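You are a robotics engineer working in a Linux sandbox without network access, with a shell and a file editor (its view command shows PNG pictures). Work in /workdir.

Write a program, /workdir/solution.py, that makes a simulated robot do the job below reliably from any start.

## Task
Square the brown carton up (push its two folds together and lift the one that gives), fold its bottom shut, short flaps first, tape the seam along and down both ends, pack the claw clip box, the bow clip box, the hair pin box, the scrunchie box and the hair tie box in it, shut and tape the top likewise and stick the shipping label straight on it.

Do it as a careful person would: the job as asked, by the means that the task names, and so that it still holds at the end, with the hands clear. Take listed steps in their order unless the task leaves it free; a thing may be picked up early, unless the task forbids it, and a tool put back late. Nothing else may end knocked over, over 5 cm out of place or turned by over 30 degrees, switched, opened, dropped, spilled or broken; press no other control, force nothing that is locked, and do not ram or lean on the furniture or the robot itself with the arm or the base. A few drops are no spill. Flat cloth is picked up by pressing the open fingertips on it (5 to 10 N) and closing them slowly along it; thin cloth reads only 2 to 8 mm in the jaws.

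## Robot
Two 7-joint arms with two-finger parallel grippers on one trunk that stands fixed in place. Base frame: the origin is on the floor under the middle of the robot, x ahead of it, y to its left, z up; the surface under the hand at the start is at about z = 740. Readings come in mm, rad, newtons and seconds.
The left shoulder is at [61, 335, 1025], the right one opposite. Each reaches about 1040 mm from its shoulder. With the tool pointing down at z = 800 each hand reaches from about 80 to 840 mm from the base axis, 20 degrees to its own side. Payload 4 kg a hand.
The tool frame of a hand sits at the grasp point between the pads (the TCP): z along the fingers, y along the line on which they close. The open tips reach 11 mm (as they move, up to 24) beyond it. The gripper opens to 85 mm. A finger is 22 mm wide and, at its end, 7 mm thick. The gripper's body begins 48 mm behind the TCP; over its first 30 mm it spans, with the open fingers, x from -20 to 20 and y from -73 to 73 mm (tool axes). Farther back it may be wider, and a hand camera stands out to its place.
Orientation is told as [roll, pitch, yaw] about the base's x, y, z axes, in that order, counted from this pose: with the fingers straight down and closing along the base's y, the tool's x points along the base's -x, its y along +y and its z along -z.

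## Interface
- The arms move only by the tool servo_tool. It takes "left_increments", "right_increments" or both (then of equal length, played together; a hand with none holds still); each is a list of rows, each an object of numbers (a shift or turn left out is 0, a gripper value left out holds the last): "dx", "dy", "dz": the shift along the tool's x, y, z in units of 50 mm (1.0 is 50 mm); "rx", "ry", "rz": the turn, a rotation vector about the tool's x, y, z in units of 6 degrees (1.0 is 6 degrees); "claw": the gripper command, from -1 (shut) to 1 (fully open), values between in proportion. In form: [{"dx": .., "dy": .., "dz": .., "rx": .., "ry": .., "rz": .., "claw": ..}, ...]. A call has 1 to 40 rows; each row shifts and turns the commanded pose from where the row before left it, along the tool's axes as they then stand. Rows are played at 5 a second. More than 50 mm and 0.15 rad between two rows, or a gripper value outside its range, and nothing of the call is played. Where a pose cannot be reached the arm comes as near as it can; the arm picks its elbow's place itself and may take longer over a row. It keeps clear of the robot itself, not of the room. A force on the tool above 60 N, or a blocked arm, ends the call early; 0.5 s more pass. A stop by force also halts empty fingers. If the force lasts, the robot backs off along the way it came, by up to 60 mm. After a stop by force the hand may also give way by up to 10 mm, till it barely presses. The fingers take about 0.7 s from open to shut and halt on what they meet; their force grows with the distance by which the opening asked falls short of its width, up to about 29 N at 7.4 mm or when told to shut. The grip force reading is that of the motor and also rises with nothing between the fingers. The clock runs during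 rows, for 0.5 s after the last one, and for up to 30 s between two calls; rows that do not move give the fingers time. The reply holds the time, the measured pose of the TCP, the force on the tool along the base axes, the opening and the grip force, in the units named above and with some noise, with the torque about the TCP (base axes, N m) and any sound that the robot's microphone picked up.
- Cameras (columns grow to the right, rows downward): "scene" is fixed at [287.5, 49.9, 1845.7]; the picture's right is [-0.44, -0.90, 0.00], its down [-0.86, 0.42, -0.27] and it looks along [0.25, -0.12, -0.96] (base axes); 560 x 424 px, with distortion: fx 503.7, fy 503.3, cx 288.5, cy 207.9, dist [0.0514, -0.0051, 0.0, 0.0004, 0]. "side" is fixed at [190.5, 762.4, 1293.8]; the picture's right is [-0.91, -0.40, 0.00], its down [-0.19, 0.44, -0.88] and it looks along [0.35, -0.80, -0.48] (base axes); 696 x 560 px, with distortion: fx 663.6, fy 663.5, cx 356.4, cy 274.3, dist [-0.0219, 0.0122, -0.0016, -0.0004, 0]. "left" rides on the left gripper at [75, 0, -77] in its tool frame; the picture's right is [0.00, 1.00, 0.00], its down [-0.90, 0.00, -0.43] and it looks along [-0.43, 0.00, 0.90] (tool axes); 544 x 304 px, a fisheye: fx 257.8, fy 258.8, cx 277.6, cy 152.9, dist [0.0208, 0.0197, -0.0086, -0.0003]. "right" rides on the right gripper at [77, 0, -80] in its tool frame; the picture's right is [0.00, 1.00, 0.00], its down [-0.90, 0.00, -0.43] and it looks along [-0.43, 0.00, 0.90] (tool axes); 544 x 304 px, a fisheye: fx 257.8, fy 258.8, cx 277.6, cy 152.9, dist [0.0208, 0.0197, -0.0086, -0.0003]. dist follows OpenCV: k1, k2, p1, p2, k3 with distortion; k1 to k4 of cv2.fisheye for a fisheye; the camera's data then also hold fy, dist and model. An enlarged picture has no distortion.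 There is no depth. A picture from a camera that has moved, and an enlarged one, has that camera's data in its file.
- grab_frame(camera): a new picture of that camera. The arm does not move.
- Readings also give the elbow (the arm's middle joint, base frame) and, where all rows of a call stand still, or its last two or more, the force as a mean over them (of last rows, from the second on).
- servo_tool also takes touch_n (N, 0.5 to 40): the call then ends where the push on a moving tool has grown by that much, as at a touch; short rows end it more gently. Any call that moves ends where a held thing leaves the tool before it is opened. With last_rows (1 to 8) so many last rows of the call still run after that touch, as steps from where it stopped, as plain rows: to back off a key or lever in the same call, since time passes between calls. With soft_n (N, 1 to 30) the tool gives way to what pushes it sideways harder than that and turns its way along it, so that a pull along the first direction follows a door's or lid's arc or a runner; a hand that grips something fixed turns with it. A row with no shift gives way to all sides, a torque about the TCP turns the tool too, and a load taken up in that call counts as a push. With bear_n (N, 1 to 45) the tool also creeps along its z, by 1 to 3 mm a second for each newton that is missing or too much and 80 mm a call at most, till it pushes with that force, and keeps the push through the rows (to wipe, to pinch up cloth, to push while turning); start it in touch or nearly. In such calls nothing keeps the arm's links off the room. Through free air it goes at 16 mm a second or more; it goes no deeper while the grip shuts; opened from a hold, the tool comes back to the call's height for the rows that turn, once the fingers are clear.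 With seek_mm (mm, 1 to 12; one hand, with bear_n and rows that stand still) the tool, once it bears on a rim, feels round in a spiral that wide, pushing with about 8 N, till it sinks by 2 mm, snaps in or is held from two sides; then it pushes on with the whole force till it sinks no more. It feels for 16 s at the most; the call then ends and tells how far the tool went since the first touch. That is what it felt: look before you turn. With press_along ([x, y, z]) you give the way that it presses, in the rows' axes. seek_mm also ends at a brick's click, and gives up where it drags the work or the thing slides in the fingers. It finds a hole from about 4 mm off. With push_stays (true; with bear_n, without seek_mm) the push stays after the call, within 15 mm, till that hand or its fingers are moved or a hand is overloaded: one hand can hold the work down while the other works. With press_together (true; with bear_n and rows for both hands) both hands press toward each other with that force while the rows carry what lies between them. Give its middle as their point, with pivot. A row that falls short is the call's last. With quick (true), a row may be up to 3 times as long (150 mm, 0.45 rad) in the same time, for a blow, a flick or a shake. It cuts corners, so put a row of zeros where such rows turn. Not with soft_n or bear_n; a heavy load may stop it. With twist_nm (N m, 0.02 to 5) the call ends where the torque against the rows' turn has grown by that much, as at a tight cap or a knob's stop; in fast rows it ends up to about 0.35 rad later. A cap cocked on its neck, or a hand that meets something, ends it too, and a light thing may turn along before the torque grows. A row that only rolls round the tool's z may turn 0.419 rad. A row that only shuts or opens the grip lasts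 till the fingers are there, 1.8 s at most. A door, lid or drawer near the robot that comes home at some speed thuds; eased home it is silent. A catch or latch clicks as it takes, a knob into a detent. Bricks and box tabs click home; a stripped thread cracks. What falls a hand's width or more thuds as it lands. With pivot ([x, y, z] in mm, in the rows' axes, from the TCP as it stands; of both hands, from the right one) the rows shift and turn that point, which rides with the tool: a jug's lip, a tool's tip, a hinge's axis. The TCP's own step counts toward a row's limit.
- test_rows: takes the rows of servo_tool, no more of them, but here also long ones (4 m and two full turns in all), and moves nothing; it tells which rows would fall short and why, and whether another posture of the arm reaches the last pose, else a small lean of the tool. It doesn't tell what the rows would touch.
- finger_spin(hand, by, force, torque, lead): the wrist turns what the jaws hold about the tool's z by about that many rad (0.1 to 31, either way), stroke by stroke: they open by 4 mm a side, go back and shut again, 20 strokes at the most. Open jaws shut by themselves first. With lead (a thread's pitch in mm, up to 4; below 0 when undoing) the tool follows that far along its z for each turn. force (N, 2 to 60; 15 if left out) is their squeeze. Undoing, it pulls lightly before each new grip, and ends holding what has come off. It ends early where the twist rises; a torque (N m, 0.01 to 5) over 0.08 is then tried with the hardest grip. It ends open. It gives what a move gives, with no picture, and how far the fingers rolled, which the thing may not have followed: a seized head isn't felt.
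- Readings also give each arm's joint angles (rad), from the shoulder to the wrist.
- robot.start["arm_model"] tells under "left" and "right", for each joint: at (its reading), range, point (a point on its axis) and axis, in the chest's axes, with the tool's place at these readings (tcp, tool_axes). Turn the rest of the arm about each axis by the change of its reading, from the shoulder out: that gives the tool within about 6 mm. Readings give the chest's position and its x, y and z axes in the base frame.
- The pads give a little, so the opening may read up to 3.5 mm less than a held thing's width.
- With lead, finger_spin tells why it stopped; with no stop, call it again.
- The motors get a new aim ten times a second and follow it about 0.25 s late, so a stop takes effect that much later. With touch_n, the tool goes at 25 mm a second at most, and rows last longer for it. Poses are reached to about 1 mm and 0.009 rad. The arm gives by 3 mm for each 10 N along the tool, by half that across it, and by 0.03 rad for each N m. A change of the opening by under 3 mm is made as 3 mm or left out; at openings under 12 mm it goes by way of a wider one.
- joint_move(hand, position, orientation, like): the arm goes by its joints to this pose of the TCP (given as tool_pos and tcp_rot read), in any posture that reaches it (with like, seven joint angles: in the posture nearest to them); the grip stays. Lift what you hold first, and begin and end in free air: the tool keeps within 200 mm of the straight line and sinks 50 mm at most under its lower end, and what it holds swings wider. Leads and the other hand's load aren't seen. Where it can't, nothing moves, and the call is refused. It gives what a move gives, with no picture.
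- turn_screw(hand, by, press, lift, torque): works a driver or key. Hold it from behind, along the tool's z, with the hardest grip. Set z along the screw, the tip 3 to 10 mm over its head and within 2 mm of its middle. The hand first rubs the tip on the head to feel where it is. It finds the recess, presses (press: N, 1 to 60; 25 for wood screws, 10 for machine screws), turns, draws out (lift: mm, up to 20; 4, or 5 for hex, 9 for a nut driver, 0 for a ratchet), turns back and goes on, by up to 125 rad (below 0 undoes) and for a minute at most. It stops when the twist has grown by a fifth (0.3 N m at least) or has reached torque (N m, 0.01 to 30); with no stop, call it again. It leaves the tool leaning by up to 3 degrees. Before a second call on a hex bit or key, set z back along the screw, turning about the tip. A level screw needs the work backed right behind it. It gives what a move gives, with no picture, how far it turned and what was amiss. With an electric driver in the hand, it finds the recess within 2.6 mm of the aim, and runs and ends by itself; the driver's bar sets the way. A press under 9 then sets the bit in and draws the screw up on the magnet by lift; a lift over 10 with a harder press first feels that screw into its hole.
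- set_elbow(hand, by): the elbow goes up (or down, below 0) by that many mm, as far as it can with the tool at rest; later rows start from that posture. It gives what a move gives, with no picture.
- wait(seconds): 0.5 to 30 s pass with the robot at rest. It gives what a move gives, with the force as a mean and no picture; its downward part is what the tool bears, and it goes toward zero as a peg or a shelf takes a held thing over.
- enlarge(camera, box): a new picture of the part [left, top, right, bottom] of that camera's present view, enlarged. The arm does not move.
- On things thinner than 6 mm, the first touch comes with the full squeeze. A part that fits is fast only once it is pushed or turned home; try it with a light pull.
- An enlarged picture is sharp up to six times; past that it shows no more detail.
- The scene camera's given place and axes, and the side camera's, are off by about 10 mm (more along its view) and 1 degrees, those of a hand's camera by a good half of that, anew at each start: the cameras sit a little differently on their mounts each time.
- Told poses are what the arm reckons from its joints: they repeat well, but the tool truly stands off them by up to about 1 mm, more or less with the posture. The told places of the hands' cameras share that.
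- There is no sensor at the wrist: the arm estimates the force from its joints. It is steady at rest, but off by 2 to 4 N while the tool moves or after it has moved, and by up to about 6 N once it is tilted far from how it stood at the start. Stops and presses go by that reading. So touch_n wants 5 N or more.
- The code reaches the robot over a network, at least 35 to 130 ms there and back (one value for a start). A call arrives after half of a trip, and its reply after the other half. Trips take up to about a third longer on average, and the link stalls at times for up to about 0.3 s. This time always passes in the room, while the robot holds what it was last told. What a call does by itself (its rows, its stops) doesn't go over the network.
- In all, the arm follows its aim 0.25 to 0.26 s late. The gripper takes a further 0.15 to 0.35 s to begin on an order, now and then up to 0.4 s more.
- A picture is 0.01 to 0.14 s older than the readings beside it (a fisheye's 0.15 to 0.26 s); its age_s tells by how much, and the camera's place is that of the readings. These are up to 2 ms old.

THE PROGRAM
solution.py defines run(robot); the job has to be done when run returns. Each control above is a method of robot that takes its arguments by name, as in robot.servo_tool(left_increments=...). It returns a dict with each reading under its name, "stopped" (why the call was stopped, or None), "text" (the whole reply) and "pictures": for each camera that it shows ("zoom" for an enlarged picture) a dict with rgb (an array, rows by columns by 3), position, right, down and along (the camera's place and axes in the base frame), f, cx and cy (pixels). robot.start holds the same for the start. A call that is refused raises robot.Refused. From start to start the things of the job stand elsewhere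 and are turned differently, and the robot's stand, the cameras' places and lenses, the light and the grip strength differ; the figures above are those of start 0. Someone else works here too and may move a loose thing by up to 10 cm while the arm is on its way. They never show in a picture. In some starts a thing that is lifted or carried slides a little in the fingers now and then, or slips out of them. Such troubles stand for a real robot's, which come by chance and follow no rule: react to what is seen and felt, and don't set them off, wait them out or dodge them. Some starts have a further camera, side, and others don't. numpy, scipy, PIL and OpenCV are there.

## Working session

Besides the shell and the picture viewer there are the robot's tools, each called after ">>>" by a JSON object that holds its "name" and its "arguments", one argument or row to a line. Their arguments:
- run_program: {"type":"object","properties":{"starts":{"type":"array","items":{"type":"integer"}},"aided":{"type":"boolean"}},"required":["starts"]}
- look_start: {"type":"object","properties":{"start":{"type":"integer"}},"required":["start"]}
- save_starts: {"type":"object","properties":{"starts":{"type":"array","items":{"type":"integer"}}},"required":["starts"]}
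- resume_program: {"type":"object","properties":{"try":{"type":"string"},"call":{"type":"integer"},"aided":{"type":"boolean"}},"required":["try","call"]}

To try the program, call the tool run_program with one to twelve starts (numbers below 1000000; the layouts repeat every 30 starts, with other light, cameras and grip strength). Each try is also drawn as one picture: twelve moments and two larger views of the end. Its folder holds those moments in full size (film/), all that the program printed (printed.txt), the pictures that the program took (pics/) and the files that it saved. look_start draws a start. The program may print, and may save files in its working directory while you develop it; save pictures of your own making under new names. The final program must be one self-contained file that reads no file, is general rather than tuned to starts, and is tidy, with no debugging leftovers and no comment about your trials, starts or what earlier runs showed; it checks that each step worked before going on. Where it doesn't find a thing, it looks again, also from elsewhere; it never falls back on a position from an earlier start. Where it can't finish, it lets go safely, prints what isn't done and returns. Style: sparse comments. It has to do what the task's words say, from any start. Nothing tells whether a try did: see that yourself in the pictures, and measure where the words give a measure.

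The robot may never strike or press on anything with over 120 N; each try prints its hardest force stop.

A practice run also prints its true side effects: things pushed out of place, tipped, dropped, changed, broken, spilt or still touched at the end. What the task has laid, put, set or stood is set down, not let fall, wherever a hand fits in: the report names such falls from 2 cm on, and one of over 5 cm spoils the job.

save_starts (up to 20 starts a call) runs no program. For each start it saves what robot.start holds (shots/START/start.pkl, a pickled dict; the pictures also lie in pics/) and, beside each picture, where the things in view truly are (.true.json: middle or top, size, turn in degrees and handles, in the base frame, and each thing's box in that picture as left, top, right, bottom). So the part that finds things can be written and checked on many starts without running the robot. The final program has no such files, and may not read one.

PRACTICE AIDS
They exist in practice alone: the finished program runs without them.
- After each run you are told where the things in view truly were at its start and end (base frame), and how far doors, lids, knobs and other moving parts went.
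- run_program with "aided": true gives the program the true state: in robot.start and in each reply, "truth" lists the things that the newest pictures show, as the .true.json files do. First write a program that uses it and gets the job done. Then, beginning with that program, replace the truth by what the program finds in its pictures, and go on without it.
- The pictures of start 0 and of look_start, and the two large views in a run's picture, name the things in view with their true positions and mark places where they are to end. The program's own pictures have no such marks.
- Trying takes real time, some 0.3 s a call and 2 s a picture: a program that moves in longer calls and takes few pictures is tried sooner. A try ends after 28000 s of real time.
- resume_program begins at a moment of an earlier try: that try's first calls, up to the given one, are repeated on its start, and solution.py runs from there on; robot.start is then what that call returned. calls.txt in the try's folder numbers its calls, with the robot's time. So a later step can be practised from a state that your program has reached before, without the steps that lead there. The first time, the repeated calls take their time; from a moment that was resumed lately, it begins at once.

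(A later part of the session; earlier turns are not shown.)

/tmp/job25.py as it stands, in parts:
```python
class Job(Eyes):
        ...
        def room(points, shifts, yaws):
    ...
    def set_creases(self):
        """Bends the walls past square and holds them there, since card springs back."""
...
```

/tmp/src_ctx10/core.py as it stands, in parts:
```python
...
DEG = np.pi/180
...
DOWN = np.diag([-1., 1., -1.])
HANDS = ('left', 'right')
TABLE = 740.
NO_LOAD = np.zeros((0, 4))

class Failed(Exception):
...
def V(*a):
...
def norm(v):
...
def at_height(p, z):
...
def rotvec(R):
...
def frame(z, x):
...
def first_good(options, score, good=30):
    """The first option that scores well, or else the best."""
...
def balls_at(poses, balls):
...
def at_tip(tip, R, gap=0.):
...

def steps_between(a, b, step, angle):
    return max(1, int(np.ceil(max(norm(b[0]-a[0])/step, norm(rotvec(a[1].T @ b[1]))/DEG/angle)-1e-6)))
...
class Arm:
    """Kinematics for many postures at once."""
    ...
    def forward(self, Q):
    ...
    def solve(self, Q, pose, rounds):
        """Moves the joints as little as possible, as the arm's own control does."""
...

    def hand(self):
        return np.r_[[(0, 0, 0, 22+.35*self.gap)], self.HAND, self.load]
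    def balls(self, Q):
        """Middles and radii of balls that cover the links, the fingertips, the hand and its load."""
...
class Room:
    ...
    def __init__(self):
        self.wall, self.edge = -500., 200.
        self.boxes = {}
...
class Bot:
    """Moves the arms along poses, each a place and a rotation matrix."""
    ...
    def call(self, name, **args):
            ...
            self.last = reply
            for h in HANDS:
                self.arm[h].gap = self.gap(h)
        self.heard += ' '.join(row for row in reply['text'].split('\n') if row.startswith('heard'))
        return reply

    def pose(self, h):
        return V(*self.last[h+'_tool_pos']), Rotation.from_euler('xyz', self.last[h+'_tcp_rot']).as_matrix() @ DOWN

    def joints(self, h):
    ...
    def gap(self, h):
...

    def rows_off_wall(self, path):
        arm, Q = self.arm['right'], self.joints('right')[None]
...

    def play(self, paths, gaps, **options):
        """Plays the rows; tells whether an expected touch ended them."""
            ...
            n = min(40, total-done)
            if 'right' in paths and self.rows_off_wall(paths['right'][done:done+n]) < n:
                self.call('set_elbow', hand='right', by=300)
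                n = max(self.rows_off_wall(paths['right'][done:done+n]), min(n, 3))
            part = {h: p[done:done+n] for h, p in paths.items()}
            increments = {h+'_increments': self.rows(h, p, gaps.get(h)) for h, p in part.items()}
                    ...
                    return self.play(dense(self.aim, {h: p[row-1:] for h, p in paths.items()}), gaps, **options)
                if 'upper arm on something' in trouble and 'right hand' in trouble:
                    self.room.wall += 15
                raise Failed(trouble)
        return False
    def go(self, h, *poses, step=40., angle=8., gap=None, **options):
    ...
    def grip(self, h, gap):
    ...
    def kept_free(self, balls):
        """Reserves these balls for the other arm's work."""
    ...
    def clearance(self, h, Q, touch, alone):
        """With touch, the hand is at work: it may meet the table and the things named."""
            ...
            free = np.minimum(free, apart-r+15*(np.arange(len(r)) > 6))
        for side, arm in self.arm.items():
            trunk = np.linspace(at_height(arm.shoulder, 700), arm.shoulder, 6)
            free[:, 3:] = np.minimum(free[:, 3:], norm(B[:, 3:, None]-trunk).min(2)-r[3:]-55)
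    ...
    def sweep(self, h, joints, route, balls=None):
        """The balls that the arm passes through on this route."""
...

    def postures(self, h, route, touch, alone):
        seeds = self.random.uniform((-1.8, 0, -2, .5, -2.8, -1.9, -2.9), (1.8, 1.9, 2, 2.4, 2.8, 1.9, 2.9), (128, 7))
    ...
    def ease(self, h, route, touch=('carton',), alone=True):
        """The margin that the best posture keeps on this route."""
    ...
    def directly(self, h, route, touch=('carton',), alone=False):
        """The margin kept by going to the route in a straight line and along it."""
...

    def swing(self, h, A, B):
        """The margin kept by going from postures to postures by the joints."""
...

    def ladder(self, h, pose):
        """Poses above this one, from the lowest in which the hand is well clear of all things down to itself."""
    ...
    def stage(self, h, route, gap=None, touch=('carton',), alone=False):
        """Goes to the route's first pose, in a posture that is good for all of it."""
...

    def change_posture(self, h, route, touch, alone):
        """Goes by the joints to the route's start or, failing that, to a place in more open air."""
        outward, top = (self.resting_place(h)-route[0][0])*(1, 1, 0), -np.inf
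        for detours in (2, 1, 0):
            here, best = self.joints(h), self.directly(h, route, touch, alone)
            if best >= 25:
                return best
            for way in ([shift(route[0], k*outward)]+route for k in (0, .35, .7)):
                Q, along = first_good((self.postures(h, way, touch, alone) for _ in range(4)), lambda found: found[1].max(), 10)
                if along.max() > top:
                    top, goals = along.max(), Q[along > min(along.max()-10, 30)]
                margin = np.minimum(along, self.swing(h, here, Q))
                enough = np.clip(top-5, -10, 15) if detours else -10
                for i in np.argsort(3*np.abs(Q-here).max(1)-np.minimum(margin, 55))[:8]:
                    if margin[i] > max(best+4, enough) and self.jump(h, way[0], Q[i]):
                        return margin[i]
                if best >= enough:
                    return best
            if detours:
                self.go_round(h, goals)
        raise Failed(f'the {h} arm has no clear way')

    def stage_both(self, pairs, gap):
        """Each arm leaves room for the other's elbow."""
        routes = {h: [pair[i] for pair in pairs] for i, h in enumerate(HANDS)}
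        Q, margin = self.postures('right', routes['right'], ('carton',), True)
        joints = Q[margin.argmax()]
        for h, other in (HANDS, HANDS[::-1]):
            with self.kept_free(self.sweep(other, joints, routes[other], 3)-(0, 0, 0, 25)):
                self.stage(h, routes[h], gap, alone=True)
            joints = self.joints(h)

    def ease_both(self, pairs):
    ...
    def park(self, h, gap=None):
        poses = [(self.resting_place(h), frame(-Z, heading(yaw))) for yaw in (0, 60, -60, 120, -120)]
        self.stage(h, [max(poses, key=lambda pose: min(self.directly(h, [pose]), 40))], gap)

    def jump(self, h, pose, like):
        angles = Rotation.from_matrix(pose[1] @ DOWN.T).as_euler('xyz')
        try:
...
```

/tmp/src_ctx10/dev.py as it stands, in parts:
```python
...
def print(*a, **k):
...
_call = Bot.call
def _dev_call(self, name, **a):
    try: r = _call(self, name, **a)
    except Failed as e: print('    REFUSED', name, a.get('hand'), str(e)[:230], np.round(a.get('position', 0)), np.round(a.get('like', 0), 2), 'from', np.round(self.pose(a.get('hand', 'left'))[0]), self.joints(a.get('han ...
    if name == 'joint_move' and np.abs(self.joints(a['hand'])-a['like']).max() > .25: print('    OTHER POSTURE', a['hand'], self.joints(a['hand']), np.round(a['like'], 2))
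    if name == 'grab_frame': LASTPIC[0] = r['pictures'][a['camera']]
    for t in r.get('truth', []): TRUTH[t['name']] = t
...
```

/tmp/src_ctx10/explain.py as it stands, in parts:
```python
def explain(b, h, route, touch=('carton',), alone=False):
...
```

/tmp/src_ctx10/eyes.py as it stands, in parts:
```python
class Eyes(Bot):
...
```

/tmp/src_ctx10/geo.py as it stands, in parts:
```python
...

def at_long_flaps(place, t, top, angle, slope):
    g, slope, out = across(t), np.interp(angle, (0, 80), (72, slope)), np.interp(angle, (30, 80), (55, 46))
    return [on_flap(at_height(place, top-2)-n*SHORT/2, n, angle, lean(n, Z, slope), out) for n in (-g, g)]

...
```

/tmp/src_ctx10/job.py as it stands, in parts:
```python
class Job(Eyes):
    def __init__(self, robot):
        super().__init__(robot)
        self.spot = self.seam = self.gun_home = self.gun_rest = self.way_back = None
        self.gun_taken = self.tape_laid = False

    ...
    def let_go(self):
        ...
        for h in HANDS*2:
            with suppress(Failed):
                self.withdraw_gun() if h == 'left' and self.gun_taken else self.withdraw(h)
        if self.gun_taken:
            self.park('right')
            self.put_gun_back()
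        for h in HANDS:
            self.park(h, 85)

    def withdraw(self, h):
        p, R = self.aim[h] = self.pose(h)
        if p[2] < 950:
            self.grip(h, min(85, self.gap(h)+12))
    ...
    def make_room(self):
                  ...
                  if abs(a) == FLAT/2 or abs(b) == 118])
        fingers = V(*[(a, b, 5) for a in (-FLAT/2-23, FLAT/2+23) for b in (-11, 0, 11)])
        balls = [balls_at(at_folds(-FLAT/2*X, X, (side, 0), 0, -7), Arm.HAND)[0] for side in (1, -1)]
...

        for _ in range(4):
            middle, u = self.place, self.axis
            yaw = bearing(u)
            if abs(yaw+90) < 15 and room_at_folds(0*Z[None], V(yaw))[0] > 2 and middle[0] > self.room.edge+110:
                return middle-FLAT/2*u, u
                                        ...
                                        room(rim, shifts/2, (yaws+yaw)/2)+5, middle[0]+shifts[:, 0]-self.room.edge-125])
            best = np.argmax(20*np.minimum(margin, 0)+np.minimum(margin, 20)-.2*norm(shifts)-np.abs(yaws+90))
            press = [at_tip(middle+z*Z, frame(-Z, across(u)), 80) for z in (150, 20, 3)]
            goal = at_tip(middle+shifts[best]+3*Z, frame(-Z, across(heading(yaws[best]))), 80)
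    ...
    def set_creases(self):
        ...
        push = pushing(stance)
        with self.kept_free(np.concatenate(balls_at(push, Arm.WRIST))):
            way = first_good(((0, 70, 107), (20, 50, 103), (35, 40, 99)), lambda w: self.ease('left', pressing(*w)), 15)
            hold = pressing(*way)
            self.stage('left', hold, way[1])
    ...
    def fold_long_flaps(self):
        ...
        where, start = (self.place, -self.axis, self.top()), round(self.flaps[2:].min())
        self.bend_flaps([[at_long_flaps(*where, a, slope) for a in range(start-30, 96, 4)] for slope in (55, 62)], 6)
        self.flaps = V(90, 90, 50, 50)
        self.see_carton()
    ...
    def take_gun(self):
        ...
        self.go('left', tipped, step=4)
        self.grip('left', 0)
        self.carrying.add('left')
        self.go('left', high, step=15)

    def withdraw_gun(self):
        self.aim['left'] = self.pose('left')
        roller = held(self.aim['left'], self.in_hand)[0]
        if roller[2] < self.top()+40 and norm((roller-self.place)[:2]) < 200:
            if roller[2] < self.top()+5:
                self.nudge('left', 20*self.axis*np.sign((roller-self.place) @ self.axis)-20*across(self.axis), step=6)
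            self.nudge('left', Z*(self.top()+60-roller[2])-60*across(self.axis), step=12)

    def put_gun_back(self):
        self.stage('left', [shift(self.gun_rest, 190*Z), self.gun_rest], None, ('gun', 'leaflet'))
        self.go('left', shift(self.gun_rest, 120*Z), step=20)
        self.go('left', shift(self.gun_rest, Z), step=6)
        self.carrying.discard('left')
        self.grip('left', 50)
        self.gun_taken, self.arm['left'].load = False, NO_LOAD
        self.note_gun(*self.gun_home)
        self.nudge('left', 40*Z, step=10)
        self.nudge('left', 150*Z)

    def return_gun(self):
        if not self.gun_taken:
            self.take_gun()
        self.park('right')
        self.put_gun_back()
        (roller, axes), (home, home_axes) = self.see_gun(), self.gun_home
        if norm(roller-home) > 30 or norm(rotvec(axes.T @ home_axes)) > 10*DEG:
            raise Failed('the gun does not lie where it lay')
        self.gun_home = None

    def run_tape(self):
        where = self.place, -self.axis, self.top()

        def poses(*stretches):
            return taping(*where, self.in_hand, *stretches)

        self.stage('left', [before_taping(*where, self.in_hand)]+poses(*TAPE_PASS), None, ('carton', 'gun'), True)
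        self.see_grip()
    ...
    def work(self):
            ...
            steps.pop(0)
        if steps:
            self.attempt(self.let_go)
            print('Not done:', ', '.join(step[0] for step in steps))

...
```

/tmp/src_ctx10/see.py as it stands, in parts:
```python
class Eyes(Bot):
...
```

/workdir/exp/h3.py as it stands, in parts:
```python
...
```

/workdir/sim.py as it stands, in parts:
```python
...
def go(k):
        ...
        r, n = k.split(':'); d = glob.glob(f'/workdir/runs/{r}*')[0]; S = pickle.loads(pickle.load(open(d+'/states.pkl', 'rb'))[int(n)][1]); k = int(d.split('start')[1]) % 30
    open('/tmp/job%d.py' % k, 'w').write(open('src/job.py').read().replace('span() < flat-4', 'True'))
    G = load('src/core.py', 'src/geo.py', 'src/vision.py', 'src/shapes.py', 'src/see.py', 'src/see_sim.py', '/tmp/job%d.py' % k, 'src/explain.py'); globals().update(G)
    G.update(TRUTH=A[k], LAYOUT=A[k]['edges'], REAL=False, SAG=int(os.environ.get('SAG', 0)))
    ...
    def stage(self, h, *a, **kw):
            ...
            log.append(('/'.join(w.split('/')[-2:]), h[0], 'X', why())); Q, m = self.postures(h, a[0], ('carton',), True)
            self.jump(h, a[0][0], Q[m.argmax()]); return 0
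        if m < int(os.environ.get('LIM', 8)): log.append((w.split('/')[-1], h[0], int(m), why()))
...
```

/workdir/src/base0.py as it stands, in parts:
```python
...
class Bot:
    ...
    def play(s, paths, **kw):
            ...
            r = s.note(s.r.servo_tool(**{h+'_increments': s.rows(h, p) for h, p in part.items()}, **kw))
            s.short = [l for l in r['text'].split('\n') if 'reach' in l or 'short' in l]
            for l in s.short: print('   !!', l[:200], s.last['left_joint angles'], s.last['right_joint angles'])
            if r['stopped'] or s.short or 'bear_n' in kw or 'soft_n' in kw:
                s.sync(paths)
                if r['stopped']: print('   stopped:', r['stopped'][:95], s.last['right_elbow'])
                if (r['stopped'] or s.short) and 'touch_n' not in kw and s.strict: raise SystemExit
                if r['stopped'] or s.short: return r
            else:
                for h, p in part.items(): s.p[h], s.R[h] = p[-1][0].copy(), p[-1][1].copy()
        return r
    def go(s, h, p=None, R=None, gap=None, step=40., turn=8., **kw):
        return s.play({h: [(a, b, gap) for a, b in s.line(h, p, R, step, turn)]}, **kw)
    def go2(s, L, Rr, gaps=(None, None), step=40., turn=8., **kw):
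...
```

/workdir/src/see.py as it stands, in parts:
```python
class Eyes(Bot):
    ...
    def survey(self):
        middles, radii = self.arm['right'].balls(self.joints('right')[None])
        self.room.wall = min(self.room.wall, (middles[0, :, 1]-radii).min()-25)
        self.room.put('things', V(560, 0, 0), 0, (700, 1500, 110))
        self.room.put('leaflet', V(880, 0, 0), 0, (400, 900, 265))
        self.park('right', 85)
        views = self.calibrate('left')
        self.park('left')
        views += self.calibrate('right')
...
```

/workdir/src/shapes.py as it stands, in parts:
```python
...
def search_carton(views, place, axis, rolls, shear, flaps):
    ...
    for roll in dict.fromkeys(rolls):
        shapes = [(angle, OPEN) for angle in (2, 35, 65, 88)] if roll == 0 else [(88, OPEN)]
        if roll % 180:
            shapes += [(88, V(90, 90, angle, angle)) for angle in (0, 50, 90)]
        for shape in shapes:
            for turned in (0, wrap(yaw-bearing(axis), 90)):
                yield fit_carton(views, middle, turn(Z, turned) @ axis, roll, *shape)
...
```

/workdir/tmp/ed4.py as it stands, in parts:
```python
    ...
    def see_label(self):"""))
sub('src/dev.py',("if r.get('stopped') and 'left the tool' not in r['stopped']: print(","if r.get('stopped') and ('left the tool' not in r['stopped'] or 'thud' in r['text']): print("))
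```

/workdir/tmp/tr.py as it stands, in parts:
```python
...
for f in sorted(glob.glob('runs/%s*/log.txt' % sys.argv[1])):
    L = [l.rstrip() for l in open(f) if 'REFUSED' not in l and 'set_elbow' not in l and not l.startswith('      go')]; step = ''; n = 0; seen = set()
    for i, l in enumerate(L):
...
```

```bash
cd /workdir; cat > tmp/jm.py <<'E'
import sys; sys.path.insert(0,'/workdir')
from off import *
import numpy as np
G=load('src/core.py'); globals().update(G)
out,qr=pickle.load(open('runs/069_start81/jm.pkl','rb'))
b=Bot(Fake(21)); arm=b.arm['left']; b.last['right_joint angles']=qr; b.room.wall=-900
rows=[]
for a,g,e,t,text in out:
    Q=a+(g-a)*np.linspace(0,1,41)[:,None]; P=arm.forward(Q)[0]; d=P[-1]-P[0]
    k=np.clip((P-P[0])@d/(d@d),0,1); dev=norm(P-P[0]-k[:,None]*d).max(); dev2=norm(P-P[0]-np.linspace(0,1,41)[:,None]*d).max(); sink=min(P[0,2],P[-1,2])-P[:,2].min()
    rows.append((np.abs(g-a).max(), t, dev, dev2, sink, b.clearance('left',Q,None,False).min(), -1 if e is None else np.abs(e-g).max(), np.abs(g-a).argmax()+1))
R=np.array(rows); ok=R[:,1]>0
good=(R[:,2]<200)&(R[:,4]<50)
print('linear ok:',good.sum(),'refused of these',(good&~ok).sum(), ' linear bad:',(~good).sum(),'refused',(~good&~ok).sum())
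c=np.polyfit(R[good&ok,0],R[good&ok,1],1); print(c)
res=R[:,1]-np.polyval(c,R[:,0])
np.set_printoptions(precision=2,suppress=True,linewidth=150)
print('resid quantiles good',np.quantile(res[good&ok],[0,.1,.5,.9,1]))
print('dq t dev dev2 sink clear enderr joint resid')
for r,x in zip(R,res):
    if r[2]>160 or r[4]>35 or abs(x)>.5 or r[6]>.15 or r[6]<0: print('%.1f %.1f | %3.0f %3.0f %3.0f %3.0f | %.2f j%d %.1f'%(*r,x))
print([l for l in out[3][4].split('\n') if not l.startswith(('left_','right_','chest'))])
E
python3 tmp/jm.py
```

```text
linear ok: 99 refused of these 11  linear bad: 11 refused 0
[2.81866736 0.91930962]
resid quantiles good [-1.26 -0.39 -0.05  0.39  3.06]
dq t dev dev2 sink clear enderr joint resid
1.8 0.0 | 165 172  43 190 | -1.00 j5 -6.0
1.0 3.2 |  77  80   0 179 | 0.04 j1 -0.6
0.8 0.0 |  49  52   3 218 | -1.00 j5 -3.1
0.7 4.3 |  83  86   0 268 | 0.77 j3 1.3
0.3 2.3 |  27  27   0 240 | 0.05 j1 0.5
2.2 8.0 |  68  81  35 239 | 0.03 j7 0.8
2.9 8.7 | 208 229   0 230 | 0.18 j5 -0.4
0.5 2.4 |  10  11   0 228 | 0.67 j3 0.2
1.4 0.0 |  46  57   0 151 | -1.00 j6 -5.0
0.7 2.9 |  72  76   0 363 | 0.17 j5 -0.1
0.6 2.7 |  12  12   0 183 | 0.19 j7 -0.0
1.0 3.9 | 227 227   0 239 | 0.08 j6 0.2
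1.7 4.7 | 109 114  67 305 | 0.10 j3 -1.0
1.9 6.3 |  75  91  44 206 | 0.15 j7 -0.0
0.4 5.2 |   9  10   0 163 | 1.11 j5 3.1
2.0 6.2 | 205 233   0  43 | 0.17 j5 -0.3
1.6 4.9 |  68 100  25 116 | 0.07 j3 -0.6
1.5 5.1 |  72  97   0 105 | 0.15 j6 0.0
1.1 2.7 |  67  69   0 111 | 0.77 j3 -1.3
3.1 9.5 | 322 337   0 301 | 1.08 j6 -0.1
0.9 0.0 |  68  69   2 144 | -1.00 j3 -3.4
2.0 7.1 | 173 173 100 293 | 0.09 j5 0.5
3.3 14.7 | 424 433   0 192 | 0.06 j6 4.6
1.5 4.5 |  64  65   0 229 | 0.03 j3 -0.8
0.4 2.7 |  12  12   0 272 | 0.02 j5 0.7
0.4 2.7 |  23  24   0 272 | 0.09 j5 0.6
1.6 5.5 | 167 171 101 200 | 0.06 j5 0.0
4.0 0.0 |   8  13   0  78 | -1.00 j7 -12.3
1.3 5.1 | 111 123   0 211 | 0.01 j5 0.6
0.6 0.0 |  21  21   0 208 | -1.00 j6 -2.7
2.2 7.1 | 174 174   0 206 | 0.02 j5 -0.1
0.9 0.0 | 117 117  33 182 | -1.00 j3 -3.5
1.1 0.0 |  22  27   0 199 | -1.00 j7 -4.1
1.5 4.8 | 165 165  23 239 | 0.42 j6 -0.2
1.6 5.3 |  97  98  63 180 | 0.10 j7 -0.0
2.0 5.5 |  21  34   0  10 | 0.12 j1 -1.0
2.0 6.6 | 228 234   0 172 | 0.10 j5 -0.0
2.0 6.7 | 162 162   0 262 | 0.12 j5 0.0
1.9 6.6 | 210 222   0 171 | 0.15 j3 0.3
0.8 2.8 |  30  30   0 255 | 0.28 j2 -0.3
1.5 5.2 |  27  27   0 255 | 0.21 j7 -0.1
1.5 0.0 |  92  99  29 298 | -1.00 j7 -5.1
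0.5 0.0 |   4   5   0 338 | -1.00 j7 -2.2
1.9 6.3 |  24  24   0 338 | 0.22 j7 -0.0
1.6 5.7 |  54  57  39 318 | 0.05 j5 0.3
2.4 9.8 |  83  95  14 267 | 1.68 j5 2.0
2.5 0.0 | 174 254   0 354 | -1.00 j7 -8.0
['it found no way there; nothing moved']
```

```bash
cd /workdir; cat >> tmp/jm.py <<'E'
print('-----')
rows=[]
for a,g,e,t,text in out:
    if e is None: print('REF', a.round(1), g.round(1), arm.forward(g[None])[0][0].round(), text[:30]); continue
    Q=a+(e-a)*np.linspace(0,1,41)[:,None]; P=arm.forward(Q)[0]; d=P[-1]-P[0]
    k=np.clip((P-P[0])@d/(d@d),0,1); dev=norm(P-P[0]-k[:,None]*d).max(); sink=min(P[0,2],P[-1,2])-P[:,2].min()
    rows.append((np.abs(e-a).max(), t, dev, sink, np.abs(e-g).max(), norm(np.diff(P,axis=0)).sum(), b.clearance('left',Q,None,False).min()))
    if np.abs(e-g).max()>.4: print('OTH', a.round(1), g.round(1), e.round(1))
R=np.array(rows); res=R[:,1]-(2.85*R[:,0]+.9)
print(np.quantile(res,[0,.1,.5,.9,1]))
for r,x in zip(R,res):
    if r[2]>190 or r[3]>45 or abs(x)>.6: print('%.1f %.1f | dev %3.0f sink %3.0f | %.2f len %.0f clear %.0f  res %.1f'%(*r,x))
E
python3 tmp/jm.py | sed -n '/-----/,$p'
```

```text
-----
REF [ 0.3  0.4 -0.9  0.9  0.4  1.9  2.9] [ 0.8  0.8 -0.   1.3  2.2  1.9  2.9] [ 644.   86. 1347.] it found no way there; nothing
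REF [-2.4  0.9 -1.5  1.9 -0.1  0.7  0. ] [-2.2  0.9 -1.3  2.1 -0.9  1.3 -0.4] [ 351.  470. 1197.] it found no way there; nothing
OTH [-2.4  0.9 -1.5  1.9 -0.1  0.7  0. ] [-1.9  1.3 -2.2  2.  -0.6  0.5 -0.2] [-2.3  0.7 -1.8  2.  -1.3  1.2  0.4]
OTH [-1.8  1.5 -1.4  1.7 -2.   0.2  1.8] [-1.6  1.4 -1.9  1.5 -1.8 -0.2  1.9] [-1.7  1.  -1.3  1.5 -1.6  0.4  1.2]
REF [-1.7  1.  -1.3  1.5 -1.6  0.4  1.2] [-1.7  1.3 -0.7  1.2 -1.3  1.9  1.3] [ 354.  796. 1137.] it found no way there; nothing
OTH [ 0.8  1.   2.8  1.3 -0.9  1.8  2.3] [ 1.   1.4  2.6  1.3 -0.5  1.5  2.1] [1.3 0.7 1.5 1.3 0.6 1.6 1.2]
OTH [ 1.2  1.1  1.1  1.  -2.8 -1.9  2.8] [ 1.2  1.4  2.2  1.3 -2.9 -1.2  2.9] [ 1.3  1.   1.5  1.3 -2.1 -1.6  2.4]
OTH [-0.6  0.8  0.5  0.5 -2.8 -1.6 -2.9] [-1.3  1.3  1.6  0.2 -2.9  1.5 -2.9] [-1.3  1.2  0.5  0.2 -1.9  1.4 -2.8]
REF [-1.3  1.2  0.5  0.2 -1.9  1.4 -2.8] [-1.3  1.6 -0.4  0.2 -2.2  1.9 -2.9] [ 419.  928. 1203.] it found no way there; nothing
REF [ 0.7  0.2 -0.8  1.6 -1.5 -1.9  2.9] [ 0.7 -0.  -0.4  2.4 -1.5 -1.9 -1.1] [ 385.  327. 1320.] it found no way there; nothing
REF [-0.4  0.6  0.3  2.3 -0.9 -1.2 -1.2] [-0.3  0.8  0.3  2.1 -1.3 -1.8 -0.6] [ 321.  788. 1162.] it found no way there; nothing
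REF [ 1.  -0.2  1.3  1.9  2.  -1.5 -1.1] [ 0.1  0.6  2.3  2.4  1.1 -1.9 -0.5] [ 328.  689. 1294.] it found no way there; nothing
REF [ 0.9 -0.2  1.2  2.   1.6 -1.9 -2.9] [ 1.3  0.   1.1  2.3  0.7 -1.9 -1.8] [ 349.   63. 1446.] it found no way there; nothing
OTH [ 0.9 -0.2  1.2  2.   1.6 -1.9 -2.9] [ 0.3  0.1  0.9  1.9  2.9 -0.4 -2.9] [ 0.6  0.2  1.3  1.9  2.6 -0.5 -2.6]
REF [ 2.9 -0.5 -2.7  0.2  2.7 -1.9 -1.3] [ 2.6 -0.9 -1.5  0.2  2.9 -1.9  0.2] [ 327.  862. 1318.] it found no way there; nothing
REF [ 2.7 -0.6 -1.7  0.3  2.8 -1.9 -1. ] [ 2.9 -0.9 -1.5  0.2  2.9 -1.9 -0.5] [ 450.  751. 1358.] it found no way there; nothing
OTH [ 2.7 -0.9 -1.1  0.6  1.8 -1.9 -2.7] [ 1.9 -1.4 -0.2  1.3 -0.6 -1.9 -0.7] [ 2.4 -0.7 -1.6  1.3  1.1 -1.6  0.4]
REF [ 2.4 -0.7 -1.6  1.3  1.1 -1.6  0.4] [ 2.9 -0.9 -2.3  1.  -1.3 -1.9  2.9] [ 401.  697. 1473.] it found no way there; nothing
[-0.73 -0.27 -0.07  0.2   4.56]
2.3 8.0 | dev  66 sink  33 | 0.03 len 426 clear 239  res 0.7
2.7 8.7 | dev 193 sink   0 | 0.18 len 608 clear 228  res -0.0
1.0 3.9 | dev 226 sink   0 | 0.08 len 1151 clear 239  res 0.2
1.6 4.7 | dev 103 sink  65 | 0.10 len 239 clear 307  res -0.7
1.5 5.2 | dev  88 sink  54 | 1.11 len 223 clear 84  res -0.1
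1.9 6.2 | dev 203 sink   0 | 0.17 len 834 clear 33  res -0.1
3.0 9.5 | dev 283 sink   0 | 1.08 len 698 clear 319  res -0.0
2.0 7.1 | dev 175 sink 101 | 0.09 len 499 clear 292  res 0.6
3.2 14.7 | dev 424 sink   0 | 0.06 len 1275 clear 192  res 4.6
1.5 4.5 | dev  63 sink   0 | 0.03 len 434 clear 227  res -0.7
0.4 2.7 | dev  12 sink   0 | 0.02 len 245 clear 272  res 0.7
0.3 2.7 | dev  24 sink   0 | 0.09 len 341 clear 272  res 0.8
1.6 5.5 | dev 168 sink 101 | 0.06 len 488 clear 200  res 0.1
0.4 2.8 | dev  60 sink   0 | 0.08 len 444 clear 238  res 0.7
1.6 5.3 | dev  99 sink  65 | 0.10 len 525 clear 181  res -0.1
1.9 5.5 | dev  23 sink   0 | 0.12 len 359 clear 10  res -0.7
2.0 6.6 | dev 229 sink   0 | 0.10 len 911 clear 172  res -0.0
2.0 6.6 | dev 249 sink   0 | 0.15 len 652 clear 171  res 0.0
```

```bash
cd /workdir; cat > tmp/w.py <<'E'
import sys; sys.path.insert(0,'/workdir')
from off import *
import numpy as np, glob, re
G=load('src/core.py'); globals().update(G)
A=pickle.load(open('/workdir/tmp/layouts.pkl','rb')); s=''
for k in range(30):
    b=Bot(Fake(k)); B,r=b.arm['right'].balls(b.joints('right')[None]); m=(B[0,:,1]-r); s+='%d:%.0f/%.0f '%(k,m.min(),A[k]['edges'][1])
print(s)
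for f in sorted(glob.glob('runs/06[16]*/log.txt')):
    m=re.search(r'edge (\d+) wall (-\d+)',open(f).read())
    if m: k=int(f.split('start')[1].split('/')[0]); print(k%30,m[2],'%.0f'%A[k%30]['edges'][1],end='; ')
E
python3 tmp/w.py
```

```text
0:-462/-708 1:-510/-668 2:-624/-668 3:-540/-704 4:-419/-680 5:-574/-572 6:-613/-648 7:-433/-532 8:-496/-588 9:-570/-604 10:-553/-644 11:-539/-556 12:-532/-696 13:-446/-600 14:-550/-588 15:-655/-708 16:-543/-580 17:-564/-656 18:-568/-612 19:-473/-672 20:-514/-716 21:-511/-596 22:-582/-700 23:-533/-760 24:-472/-568 25:-497/-764 26:-592/-732 27:-618/-732 28:-519/-572 29:-556/-620 
10 -644 -644; 11 -542 -556; 12 -692 -696; 13 -590 -600; 14 -593 -588; 15 -692 -708; 16 -593 -580; 17 -644 -656; 18 -593 -612; 19 -689 -672; 20 -692 -716; 21 -593 -596; 22 -692 -700; 23 -692 -760; 24 -545 -568; 25 -743 -764; 26 -692 -732; 27 -746 -732; 
```

```bash
cd /workdir; cp -r src /tmp/src_ctx11a; cat > tmp/e.py <<'E'
from sub import sub
import re
s = open('src/core.py').read()
def cut(s, a, b, new):
    i, j = s.index(a), s.index(b); return s[:i]+new+s[j:]
s = cut(s, "    def rows_off_wall", "    def play", '''    def rows_off_wall(self, path, least=90):
        """How many rows surely leave the right elbow clear of the wall."""
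        arm, Q = self.arm['right'], self.joints('right')[None]
        for k, pose in enumerate(path):
            before, Q = Q, arm.solve(Q, pose, 2)[0]
            least += 30*norm(Q-before)[0]
            if arm.balls(Q)[0][0, 1, 1] < self.room.wall+least:
                return k
        return len(path)

''')
s = cut(s, "    def swing", "    def ladder", '')
s = cut(s, "    def change_posture", "    def stage_both", '''    def change_posture(self, h, route, touch, alone):
        for _ in range(8):
            best = self.directly(h, route, touch, alone)
            if best >= 25:
                return best
            Q, margin = first_good((self.postures(h, route, touch, alone) for _ in range(4)), lambda found: found[1].max(), 10)
            margin = np.minimum(margin, self.clearance(h, Q, None, False)+10)
            if best > np.clip(margin.max()-7, -10, 18):
                return best
            if margin.max() > -10:
                self.swing(h, Q[margin > min(margin.max()-4, 35)])
        raise Failed(f'the {h} arm has no clear way')

    def swing(self, h, goals):
        """Goes by the joints to one of these postures, in legs so short that the arm keeps to the planned way."""
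        arm, here = self.arm[h], self.joints(h)
        goals = goals[self.random.integers(len(goals), size=400)]
        astray = self.random.normal(0, np.linspace(0, .6, 400)[:, None], goals.shape)
        via = np.clip((here+goals)/2+astray, arm.low+.3, arm.high-.3)
        free = V(*[self.clearance(h, Q, None, False) for Q in np.r_[np.linspace(here, via, 16), np.linspace(via, goals, 16)]])
        lengths = np.abs([via-here, goals-via]).max(2)
        i = np.argmin(lengths.sum(0)*(1+20*np.exp(-free/20).mean(0))+2*(np.abs(goals[:, 5]) > 1.75))
        if free[:, i].min() < min(0, free[0, i], free[-1, i])-8:
            return
        for a, b, length in zip((here, via[i]), (via[i], goals[i]), lengths[:, i]):
            for posture in np.linspace(a, b, int(length)+2)[1:]:
                if not self.jump(h, posture):
                    return

''')
s = s[:s.index("    def jump")]+'''    def jump(self, h, posture):
        (place,), (R,), *_ = self.arm[h].forward(posture[None])
        angles = Rotation.from_matrix(R @ DOWN.T).as_euler('xyz')
        try:
            reply = self.call('joint_move', hand=h, position=place.tolist(), orientation=angles.tolist(), like=posture.tolist())
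        except Failed:
            return False
        self.aim[h] = self.pose(h)
        if reply['stopped']:
            raise Failed(reply['stopped'])
        return np.abs(self.joints(h)-posture).max() < .4
'''
open('src/core.py', 'w').write(s)
sub('src/core.py',
"""            if 'right' in paths and self.rows_off_wall(paths['right'][done:done+n]) < n:
                self.call('set_elbow', hand='right', by=300)
                n = max(self.rows_off_wall(paths['right'][done:done+n]), min(n, 3))
""", """            if 'right' in paths:
                n = self.mind_wall(paths['right'][done:done+n])
""",
"    def play(", '''    def mind_wall(self, path):
        """Raises the elbow where it nears the wall; tells how many rows may be played."""
        if self.rows_off_wall(path[:4]) < len(path[:4]):
            self.call('set_elbow', hand='right', by=300)
            if not self.rows_off_wall(path[:1], 70):
                raise Failed('the right elbow would meet the wall')
        return max(1, self.rows_off_wall(path))

    def play(''',
"""                if 'upper arm on something' in trouble and 'right hand' in trouble:
                    self.room.wall += 15
""", "",
"        self.heard += ' '.join", "        self.room.wall += 15*('right upper arm leant' in reply['text'])\n        self.heard += ' '.join",
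"        for side, arm in self.arm.items():\n            trunk", "        free[:, 1] = np.minimum(free[:, 1], B[:, 1, 1]-self.room.wall-85)\n        for side, arm in self.arm.items():\n            trunk",
"    def postures(", '''    def need(self, h, route, balls=None):
        """The balls that the arm's best posture passes through on this route."""
        Q, margin = self.postures(h, route, ('carton',), True)
        return self.sweep(h, Q[margin.argmax()], route, balls)

    def postures(''',
"""        Q, margin = self.postures('right', routes['right'], ('carton',), True)
        joints = Q[margin.argmax()]
        for h, other in (HANDS, HANDS[::-1]):
            with self.kept_free(self.sweep(other, joints, routes[other], 3)-(0, 0, 0, 25)):
                self.stage(h, routes[h], gap, alone=True)
            joints = self.joints(h)
""", """        with self.kept_free(self.need('right', routes['right'], 3)-(0, 0, 0, 25)):
            self.stage('left', routes['left'], gap, alone=True)
        with self.kept_free(self.sweep('left', self.joints('left'), routes['left'], 3)-(0, 0, 0, 25)):
            self.stage('right', routes['right'], gap, alone=True)
""")
sub('src/see.py',
"""        middles, radii = self.arm['right'].balls(self.joints('right')[None])
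        self.room.wall = min(self.room.wall, (middles[0, :, 1]-radii).min()-25)
""", "",
"""        self.park('right', 85)
        views = self.calibrate('left')
""", """        for _ in range(2):
            middles, radii = self.arm['right'].balls(self.joints('right')[None])
            self.room.wall = min(NEAREST_WALL, (middles[0, :, 1]-radii).min()-20)
            self.park('right', 85)
        views = self.calibrate('left')
""")
sub('src/core.py', "TABLE = 740.\n", "TABLE, NEAREST_WALL = 740., -500.\n", "self.wall, self.edge = -500., 200.", "self.wall, self.edge = NEAREST_WALL, 200.")
sub('src/shapes.py', """        shapes = [(angle, OPEN) for angle in (2, 35, 65, 88)] if roll == 0 else [(88, OPEN)]
        if roll % 180:
            shapes += [(88, V(90, 90, angle, angle)) for angle in (0, 50, 90)]
""", """        shapes = [(angle, OPEN) for angle in (2, 35, 65, 88)] if roll == 0 else [(88, OPEN)]
        if roll % 180:
            shapes += [(88, V(90, 90, angle, angle)) for angle in (0, 50, 90)]
            shapes.sort(key=lambda shape: norm(shape[1]-flaps))
""")
sub('src/job.py',
"fingers = V(*[(a, b, 5) for a in (-FLAT/2-23, FLAT/2+23) for b in (-11, 0, 11)])",
"fingers = V(*[(side*(FLAT/2+a), b, z) for side in (1, -1) for a, z in ((23, 5), (30, 30), (38, 55)) for b in (-z/2-9, 0, z/2+9)])",
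"        for _ in range(4):\n            middle, u = self.place, self.axis", "        for need in (3, 1, -1, -4, -7):\n            middle, u = self.place, self.axis",
"V(yaw))[0] > 2 and", "V(yaw))[0] > need and",
"""        with self.kept_free(np.concatenate(balls_at(push, Arm.WRIST))):
            way = first_good(((0, 70, 107), (20, 50, 103), (35, 40, 99)), lambda w: self.ease('left', pressing(*w)), 15)
""", """        ways = [(0, 70, 107)]+[(side*aside, *rest) for aside, *rest in ((20, 50, 103), (35, 40, 99)) for side in (1, -1)]
        self.park('right')
        with self.kept_free(np.r_[np.concatenate(balls_at(push, Arm.WRIST)), self.need('right', push, 2)]):
            way = first_good(ways, lambda w: self.ease('left', pressing(*w), alone=False), 15)
""",
"""        self.bend_flaps([[at_long_flaps(*where, a, slope) for a in range(start-30, 96, 4)] for slope in (55, 62)], 6)
""", """        self.bend_flaps([[at_long_flaps(*where, start-30, slope, max(0, -.7*start))]+[at_long_flaps(*where, a, slope) for a in range(start-30, 96, 4)]
                         for slope in (55, 62)], 6)
""",
"""        for h in HANDS:
            self.park(h, 85)

    def withdraw(self, h):
        p, R = self.aim[h] = self.pose(h)
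        if p[2] < 950:
            self.grip(h, min(85, self.gap(h)+12))
""", """        with suppress(Failed):
            self.park('right', 85)
        self.park('left', None if self.pinch else 85)
        self.park('right', 85)

    def withdraw(self, h):
        p, R = self.aim[h] = self.pose(h)
        if p[2] < 950:
            if h == 'right' or not self.pinch:
                self.grip(h, min(85, self.gap(h)+12))
""",
"self.way_back = None\n        self.gun_taken = self.tape_laid = False", "self.way_back = self.pinch = None\n        self.gun_taken = self.tape_laid = self.label_laid = False",
"        if steps:\n            self.attempt", "        if steps:\n            self.pinch = None\n            self.attempt")
sub('src/geo.py', """def at_long_flaps(place, t, top, angle, slope):""", "def at_long_flaps(place, t, top, angle, slope, aside=0.):",
"on_flap(at_height(place, top-2)-n*SHORT/2, n, angle, lean(n, Z, slope), out)", "on_flap(at_height(place, top-2)-n*(SHORT/2+aside), n, angle, lean(n, Z, slope), out)")
s = open('src/job.py').read()
s = cut(s, "        self.grip('left', 0)\n        self.go('left', peeled", "    def steps", '''        self.grip('left', 0)
        self.pinch = label_pinch(side)
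        self.go('left', peeled, step=4)
        self.go('left', high, step=20)

    def dab(self, along, height):
        return at_tip(label_place(self.place, -self.axis)-along*self.axis+height*Z, frame(-Z, -self.axis), 34)

    def lay_label(self):
        """The right hand presses the label's far end on before the left one lets go."""
        for _ in range(3):
            path = laying(self.place, -self.axis, self.pinch)[1:]
            self.stage('left', path)
            with self.kept_free(self.sweep('left', self.joints('left'), path, 7)):
                self.stage('right', [self.dab(70, 130), self.dab(38, 0), self.dab(22, 0)], 34, alone=True)
            believed, self.pinch = self.pinch, None
            self.pinch = self.see_pinch(believed)
            if norm(believed[0]-self.pinch[0]) < 6 and norm(rotvec(believed[1].T @ self.pinch[1])) < 3*DEG:
                break
            self.park('right')
        _, _, low, out, clear = laying(self.place, -self.axis, self.pinch)
        self.confirm_carton('right')
        self.go('left', low, step=5)
        self.go('right', self.dab(38, 60), self.dab(38, 15))
        self.go('right', self.dab(38, -4), step=4)
        self.pinch, self.label_laid = None, True
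        self.go('right', self.dab(38, 5), self.dab(22, 5), self.dab(22, -4), step=4)
        self.grip('left', 14)
        self.go('left', out, step=5)
        self.go('left', clear)
        self.go('right', self.dab(22, 12), step=4)

    def stick_label(self):
        if not self.label_laid:
            if not self.pinch:
                self.take_label()
            self.lay_label()
        self.park('left')
        self.stage('right', [self.dab(22, 60), self.dab(-40, 0), self.dab(41, 0)], 34)
        for along in (22, 5, -12, -27, -40, 41):
            self.go('right', self.dab(along, 12), step=12)
            self.go('right', self.dab(along, -4), self.dab(along, 12), step=4)
        self.go('right', self.dab(41, 90), step=20)
        self.see_carton()
        (_, axes), agree = fit_label(self.views, (label_place(self.place, -self.axis), frame(Z, -self.axis)))
        if agree < .7:
            raise Failed('the label is not on the carton')
        if abs(axes[:, 1] @ self.axis) > np.sin(5*DEG):
            print('The label sits askew.')

''')
open('src/job.py', 'w').write(s)
sub('src/dev.py', "    if name == 'grab_frame'", """    for l in r['text'].split('\\n'):
        if 'leant' in l or 'thud' in l: print('    NOTE', l[:150], 't=%.0f' % r.get('t', 0))
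    if name == 'joint_move': print('    jm', a['hand'][0], np.round(a['position']), np.round(a['like'], 1))
    if name == 'servo_tool' and 'right_increments' in a and not r['stopped']:
        p, R = aim; P = Q; moved = 0
        for row in a['right_increments']:
            p, R = p+R @ V(row['dx'], row['dy'], row['dz'])*50, R @ Rotation.from_rotvec(V(row['rx'], row['ry'], row['rz'])*6*DEG).as_matrix()
            N = self.arm['right'].solve(P, (p, R), 2)[0]; moved += norm(N-P)[0]; P = N
        open('elbow.txt', 'a').write('%.0f %.2f %.0f %.0f %.0f\\n' % (r['t'], moved, self.arm['right'].balls(P)[0][0, 1, 1], r['right_elbow'][1], self.room.wall))
    if name == 'grab_frame'""", "    try: r = _call(self, name, **a)", "    aim, Q = self.aim['right'], self.joints('right')[None]\n    try: r = _call(self, name, **a)")
sub('tmp/tr.py', "'REFUSED' not in l and", "'REFUSED' not in l and not l.startswith('    jm') and")
sub('sim.py', "self.jump(h, a[0][0], Q[m.argmax()]); return 0", "self.jump(h, Q[m.argmax()]); return 0")
E
python3 tmp/e.py && (time HOOK=exp/h3.py N=0 LIM=15 timeout 500 python3 sim.py 066_start85:1 | cut -c1-900); time timeout 550 python3 sim.py 20 21 22 24 5 8 | cut -c1-700
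```

```text
25 ok calls 27 jumps 7 spot [ 480. -160.] 60 set_creases/st20:l:X:[-17 space/ball4 @0/7] HIT:st20:l:-6
right [ 430. -400. 1110.] m 88 [ 0.86  0.44  1.6   1.52  2.7  -1.63 -2.43] other elbow [ 118.  371. 1440.] wrist [ 430. -400. 1420.]
left [ 421. -206. 1049.] m 36 [ 0.86  1.02 -1.01  0.36  0.93  1.9   1.75] other elbow [ 190. -198. 1403.] wrist [ 404. -210. 1358.]
right [ 430. -400. 1110.] m 50 [ 0.86  0.44  1.6   1.52  2.7  -1.63 -2.43] other elbow [ 297.   65. 1250.] wrist [ 430. -400. 1420.]
left [ 342. -118.  934.] m 0 [-1.84 -0.43 -3.05  1.96 -2.1  -0.52 -1.72] other elbow [ 190. -198. 1403.] wrist [ 165.  -46. 1178.]
right [ 565. -375.  943.] m 34 [ 0.54  0.8   1.2   1.47  2.4  -1.38 -2.22] other elbow [ 112.    8. 1291.] wrist [ 565. -375. 1252.]
right [ 430. -400. 1110.] m 82 [ 0.86  0.41  1.56  1.52  2.73 -1.62 -2.45] other elbow [ 112.    8. 1291.] wrist [ 430. -400. 1420.]
right [ 430. -400. 1110.] m 82 [ 0.86  0.41  1.56  1.52  2.73 -1.62 -2.45] other elbow [  84.  153. 1407.] wrist [ 430. -400. 1420.]
left [ 408. -149. 1049.] m 84 [ 0.68  0.82 -0.85  0.81 -2.5  -1.69 -1.48] other elbow [ 184. -205. 1407.] wrist [ 390. -153. 1358.]
20 ok calls 486 jumps 67 spot [520. -90.] 52 set_creases0:l:-3:[-3 space/ball4 @0/7]
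21 ok calls 514 jumps 97 spot [490. -40.] 56 
22 ok calls 524 jumps 95 spot [480. -90.] 52 
24 ok calls 507 jumps 79 spot [490.  20.] 44 
 5 ok calls 484 jumps 67 spot [490. -20.] 48 set_creases0:l:1:[2 j4 @3/7]
 8 ok calls 517 jumps 85 spot [490.  10.] 40 MISS:hold_seam270:l:0.015:['']:[1588]:[-1.1 -0.  -2.   2.2 -0.8 -0.1 -2.4]:[-155.  -78.  309.]
real	0m9.039s
user	0m8.479s
sys	0m0.275s

real	3m11.014s
user	5m55.034s
sys	0m1.935s
```

```bash
cd /workdir; cat > exp/h3.py <<'E'
J.place, J.axis, J.shear = V(521,-183,740), heading(-77), 35.
J.note_carton()
_e = Bot.ease
def e2(self, h, route, *a, **k):
    m = _e(self, h, route, *a, **k)
    if h == 'left' and k.get('alone') is False:
        Q, mm = self.postures(h, route, ('carton',), False)
        print(route[-1][0].round(), 'm %.0f' % m, explain(self, h, route, ('carton',), False), 'wrist', self.arm[h].balls(Q[[mm.argmax()]])[0][0,4].round(), self.reserved[-1].round())
    return m
Bot.ease = e2
J.set_creases()
E
HOOK=exp/h3.py N=0 LIM=15 timeout 500 python3 sim.py 066_start85:1 | cut -c1-300
```

```text
25 ok calls 19 jumps 4 spot [ 480. -160.] 60 set_creases0:l:X:[-24 space/ball3 @0/7] HIT:set_creases0:l:-6 HIT:park0:l:-9
[ 393. -149.  757.] m -59 [-59 space/ball4 @0/7] wrist [ 149. -206. 1173.] [ 238.  -15. 1241.   60.]
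[ 396. -153.  761.] m -48 [-48 space/ball5 @0/7] wrist [ 186. -290. 1176.] [ 238.  -15. 1241.   60.]
[ 394. -145.  761.] m -76 [-73 space/ball4 @0/7] wrist [ 145. -114. 1176.] [ 238.  -15. 1241.   60.]
[ 401. -156.  762.] m -49 [-46 space/ball2 @0/7] wrist [ 234. -342. 1178.] [ 238.  -15. 1241.   60.]
[ 398. -140.  762.] m -19 [-17 space/ball4 @0/7] wrist [ 165.  -46. 1178.] [ 238.  -15. 1241.   60.]
```

```bash
cd /workdir; cat > tmp/e.py <<'E'
from sub import sub
sub('src/core.py', '''    def need(self, h, route, balls=None):
        """The balls that the arm's best posture passes through on this route."""
        Q, margin = self.postures(h, route, ('carton',), True)
        return self.sweep(h, Q[margin.argmax()], route, balls)

''', '', """        with self.kept_free(self.need('right', routes['right'], 3)-(0, 0, 0, 25)):
            self.stage('left', routes['left'], gap, alone=True)
        with self.kept_free(self.sweep('left', self.joints('left'), routes['left'], 3)-(0, 0, 0, 25)):
            self.stage('right', routes['right'], gap, alone=True)
""", """        Q, margin = self.postures('right', routes['right'], ('carton',), True)
        joints = Q[margin.argmax()]
        for h, other in (HANDS, HANDS[::-1]):
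            with self.kept_free(self.sweep(other, joints, routes[other], 3)-(0, 0, 0, 25)):
                self.stage(h, routes[h], gap, alone=True)
            joints = self.joints(h)
""", """[pose]), 40))], gap)
""", """[pose]), 40))], gap)
        if abs(self.arm[h].elbow(self.joints(h))[1]) < 270:
            self.call('set_elbow', hand=h, by=300)
""", """    def hand(self):""", """    def elbow(self, joints):
        return self.forward(joints[None])[2][0, 3]

    def hand(self):""", "arm.balls(Q)[0][0, 1, 1] < self.room.wall+least", "arm.elbow(Q[0])[1] < self.room.wall+least")
sub('src/job.py', "np.r_[np.concatenate(balls_at(push, Arm.WRIST)), self.need('right', push, 2)]", "np.concatenate(balls_at(push, Arm.WRIST))",
"""            best = np.argmax(20*np.minimum(margin, 0)+np.minimum(margin, 20)-.2*norm(shifts)-np.abs(yaws+90))
""", """            far_right = np.maximum(0, -120-middle[1]-shifts[:, 1])
            best = np.argmax(20*np.minimum(margin, 0)+np.minimum(margin, 20)-.2*norm(shifts)-np.abs(yaws+90)-far_right)
""")
E
python3 tmp/e.py; HOOK=exp/h3.py N=0 LIM=15 timeout 500 python3 sim.py 066_start85:1 | cut -c1-300; (timeout 1500 python3 sim.py > tmp/sim.txt 2>&1 &) ; sleep 540; cut -c1-400 tmp/sim.txt
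```

```text
25 ok calls 23 jumps 5 spot [ 480. -160.] 60 
[ 393. -149.  757.] m 54 [54 self @3/7] wrist [ 149. -206. 1173.] [ 513. -150. 1078.   50.]
 0 ok calls 507 jumps 86 spot [490. -70.] 48 
 1 ok calls 549 jumps 99 spot [ 470. -110.] 60 
 2 ok calls 561 jumps 113 spot [470. -90.] 60 
 3 ok calls 525 jumps 84 spot [ 480. -110.] 56 
 4 ok calls 547 jumps 105 spot [ 490. -110.] 56 
 5 ok calls 503 jumps 79 spot [490. -20.] 48 
 6 ok calls 529 jumps 85 spot [480. -50.] 48 
 7 ok calls 500 jumps 79 spot [500.   0.] 44 
 8 ok calls 539 jumps 101 spot [490.  10.] 40 
 9 ok calls 528 jumps 84 spot [490. -50.] 48 
10 ok calls 554 jumps 107 spot [490. -60.] 52 
11 ok calls 535 jumps 97 spot [520.  10.] 44 
12 ok calls 521 jumps 86 spot [ 510. -120.] 56 
13 ok calls 520 jumps 100 spot [480. -40.] 48 
14 ok calls 548 jumps 108 spot [500. -30.] 44 
15 ok calls 560 jumps 102 spot [ 480. -120.] 60 
```

```bash
cd /workdir; sleep 420; tail -n +17 tmp/sim.txt | cut -c1-400; python3 build.py real
```

```text
16 ok calls 499 jumps 80 spot [490. -10.] 48 
17 ok calls 533 jumps 101 spot [480. -40.] 52 
18 ok calls 517 jumps 91 spot [500. -30.] 44 
19 ok calls 526 jumps 86 spot [500. -90.] 52 MISS:hold_seam270:l:0.094:['']:[1612]:[ 1.   0.2  0.3  1.9 -0.1  0.2 -3.1]:[ 16.  25. 356.]
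20 ok calls 547 jumps 109 spot [520. -90.] 52 
21 ok calls 532 jumps 101 spot [490. -40.] 56 
22 ok calls 547 jumps 107 spot [480. -90.] 52 
23 ok calls 507 jumps 75 spot [ 480. -130.] 60 
24 ok calls 525 jumps 89 spot [490.  20.] 44 
25 ok calls 519 jumps 75 spot [ 480. -160.] 60 
26 ok calls 520 jumps 87 spot [ 500. -120.] 56 
27 ok calls 561 jumps 106 spot [ 470. -160.] 60 hold_seam90:r:6:[9 space/ball0 @2/7]
28 ok calls 523 jumps 90 spot [490.   0.] 52 
29 ok calls 534 jumps 102 spot [500. -70.] 48 
```

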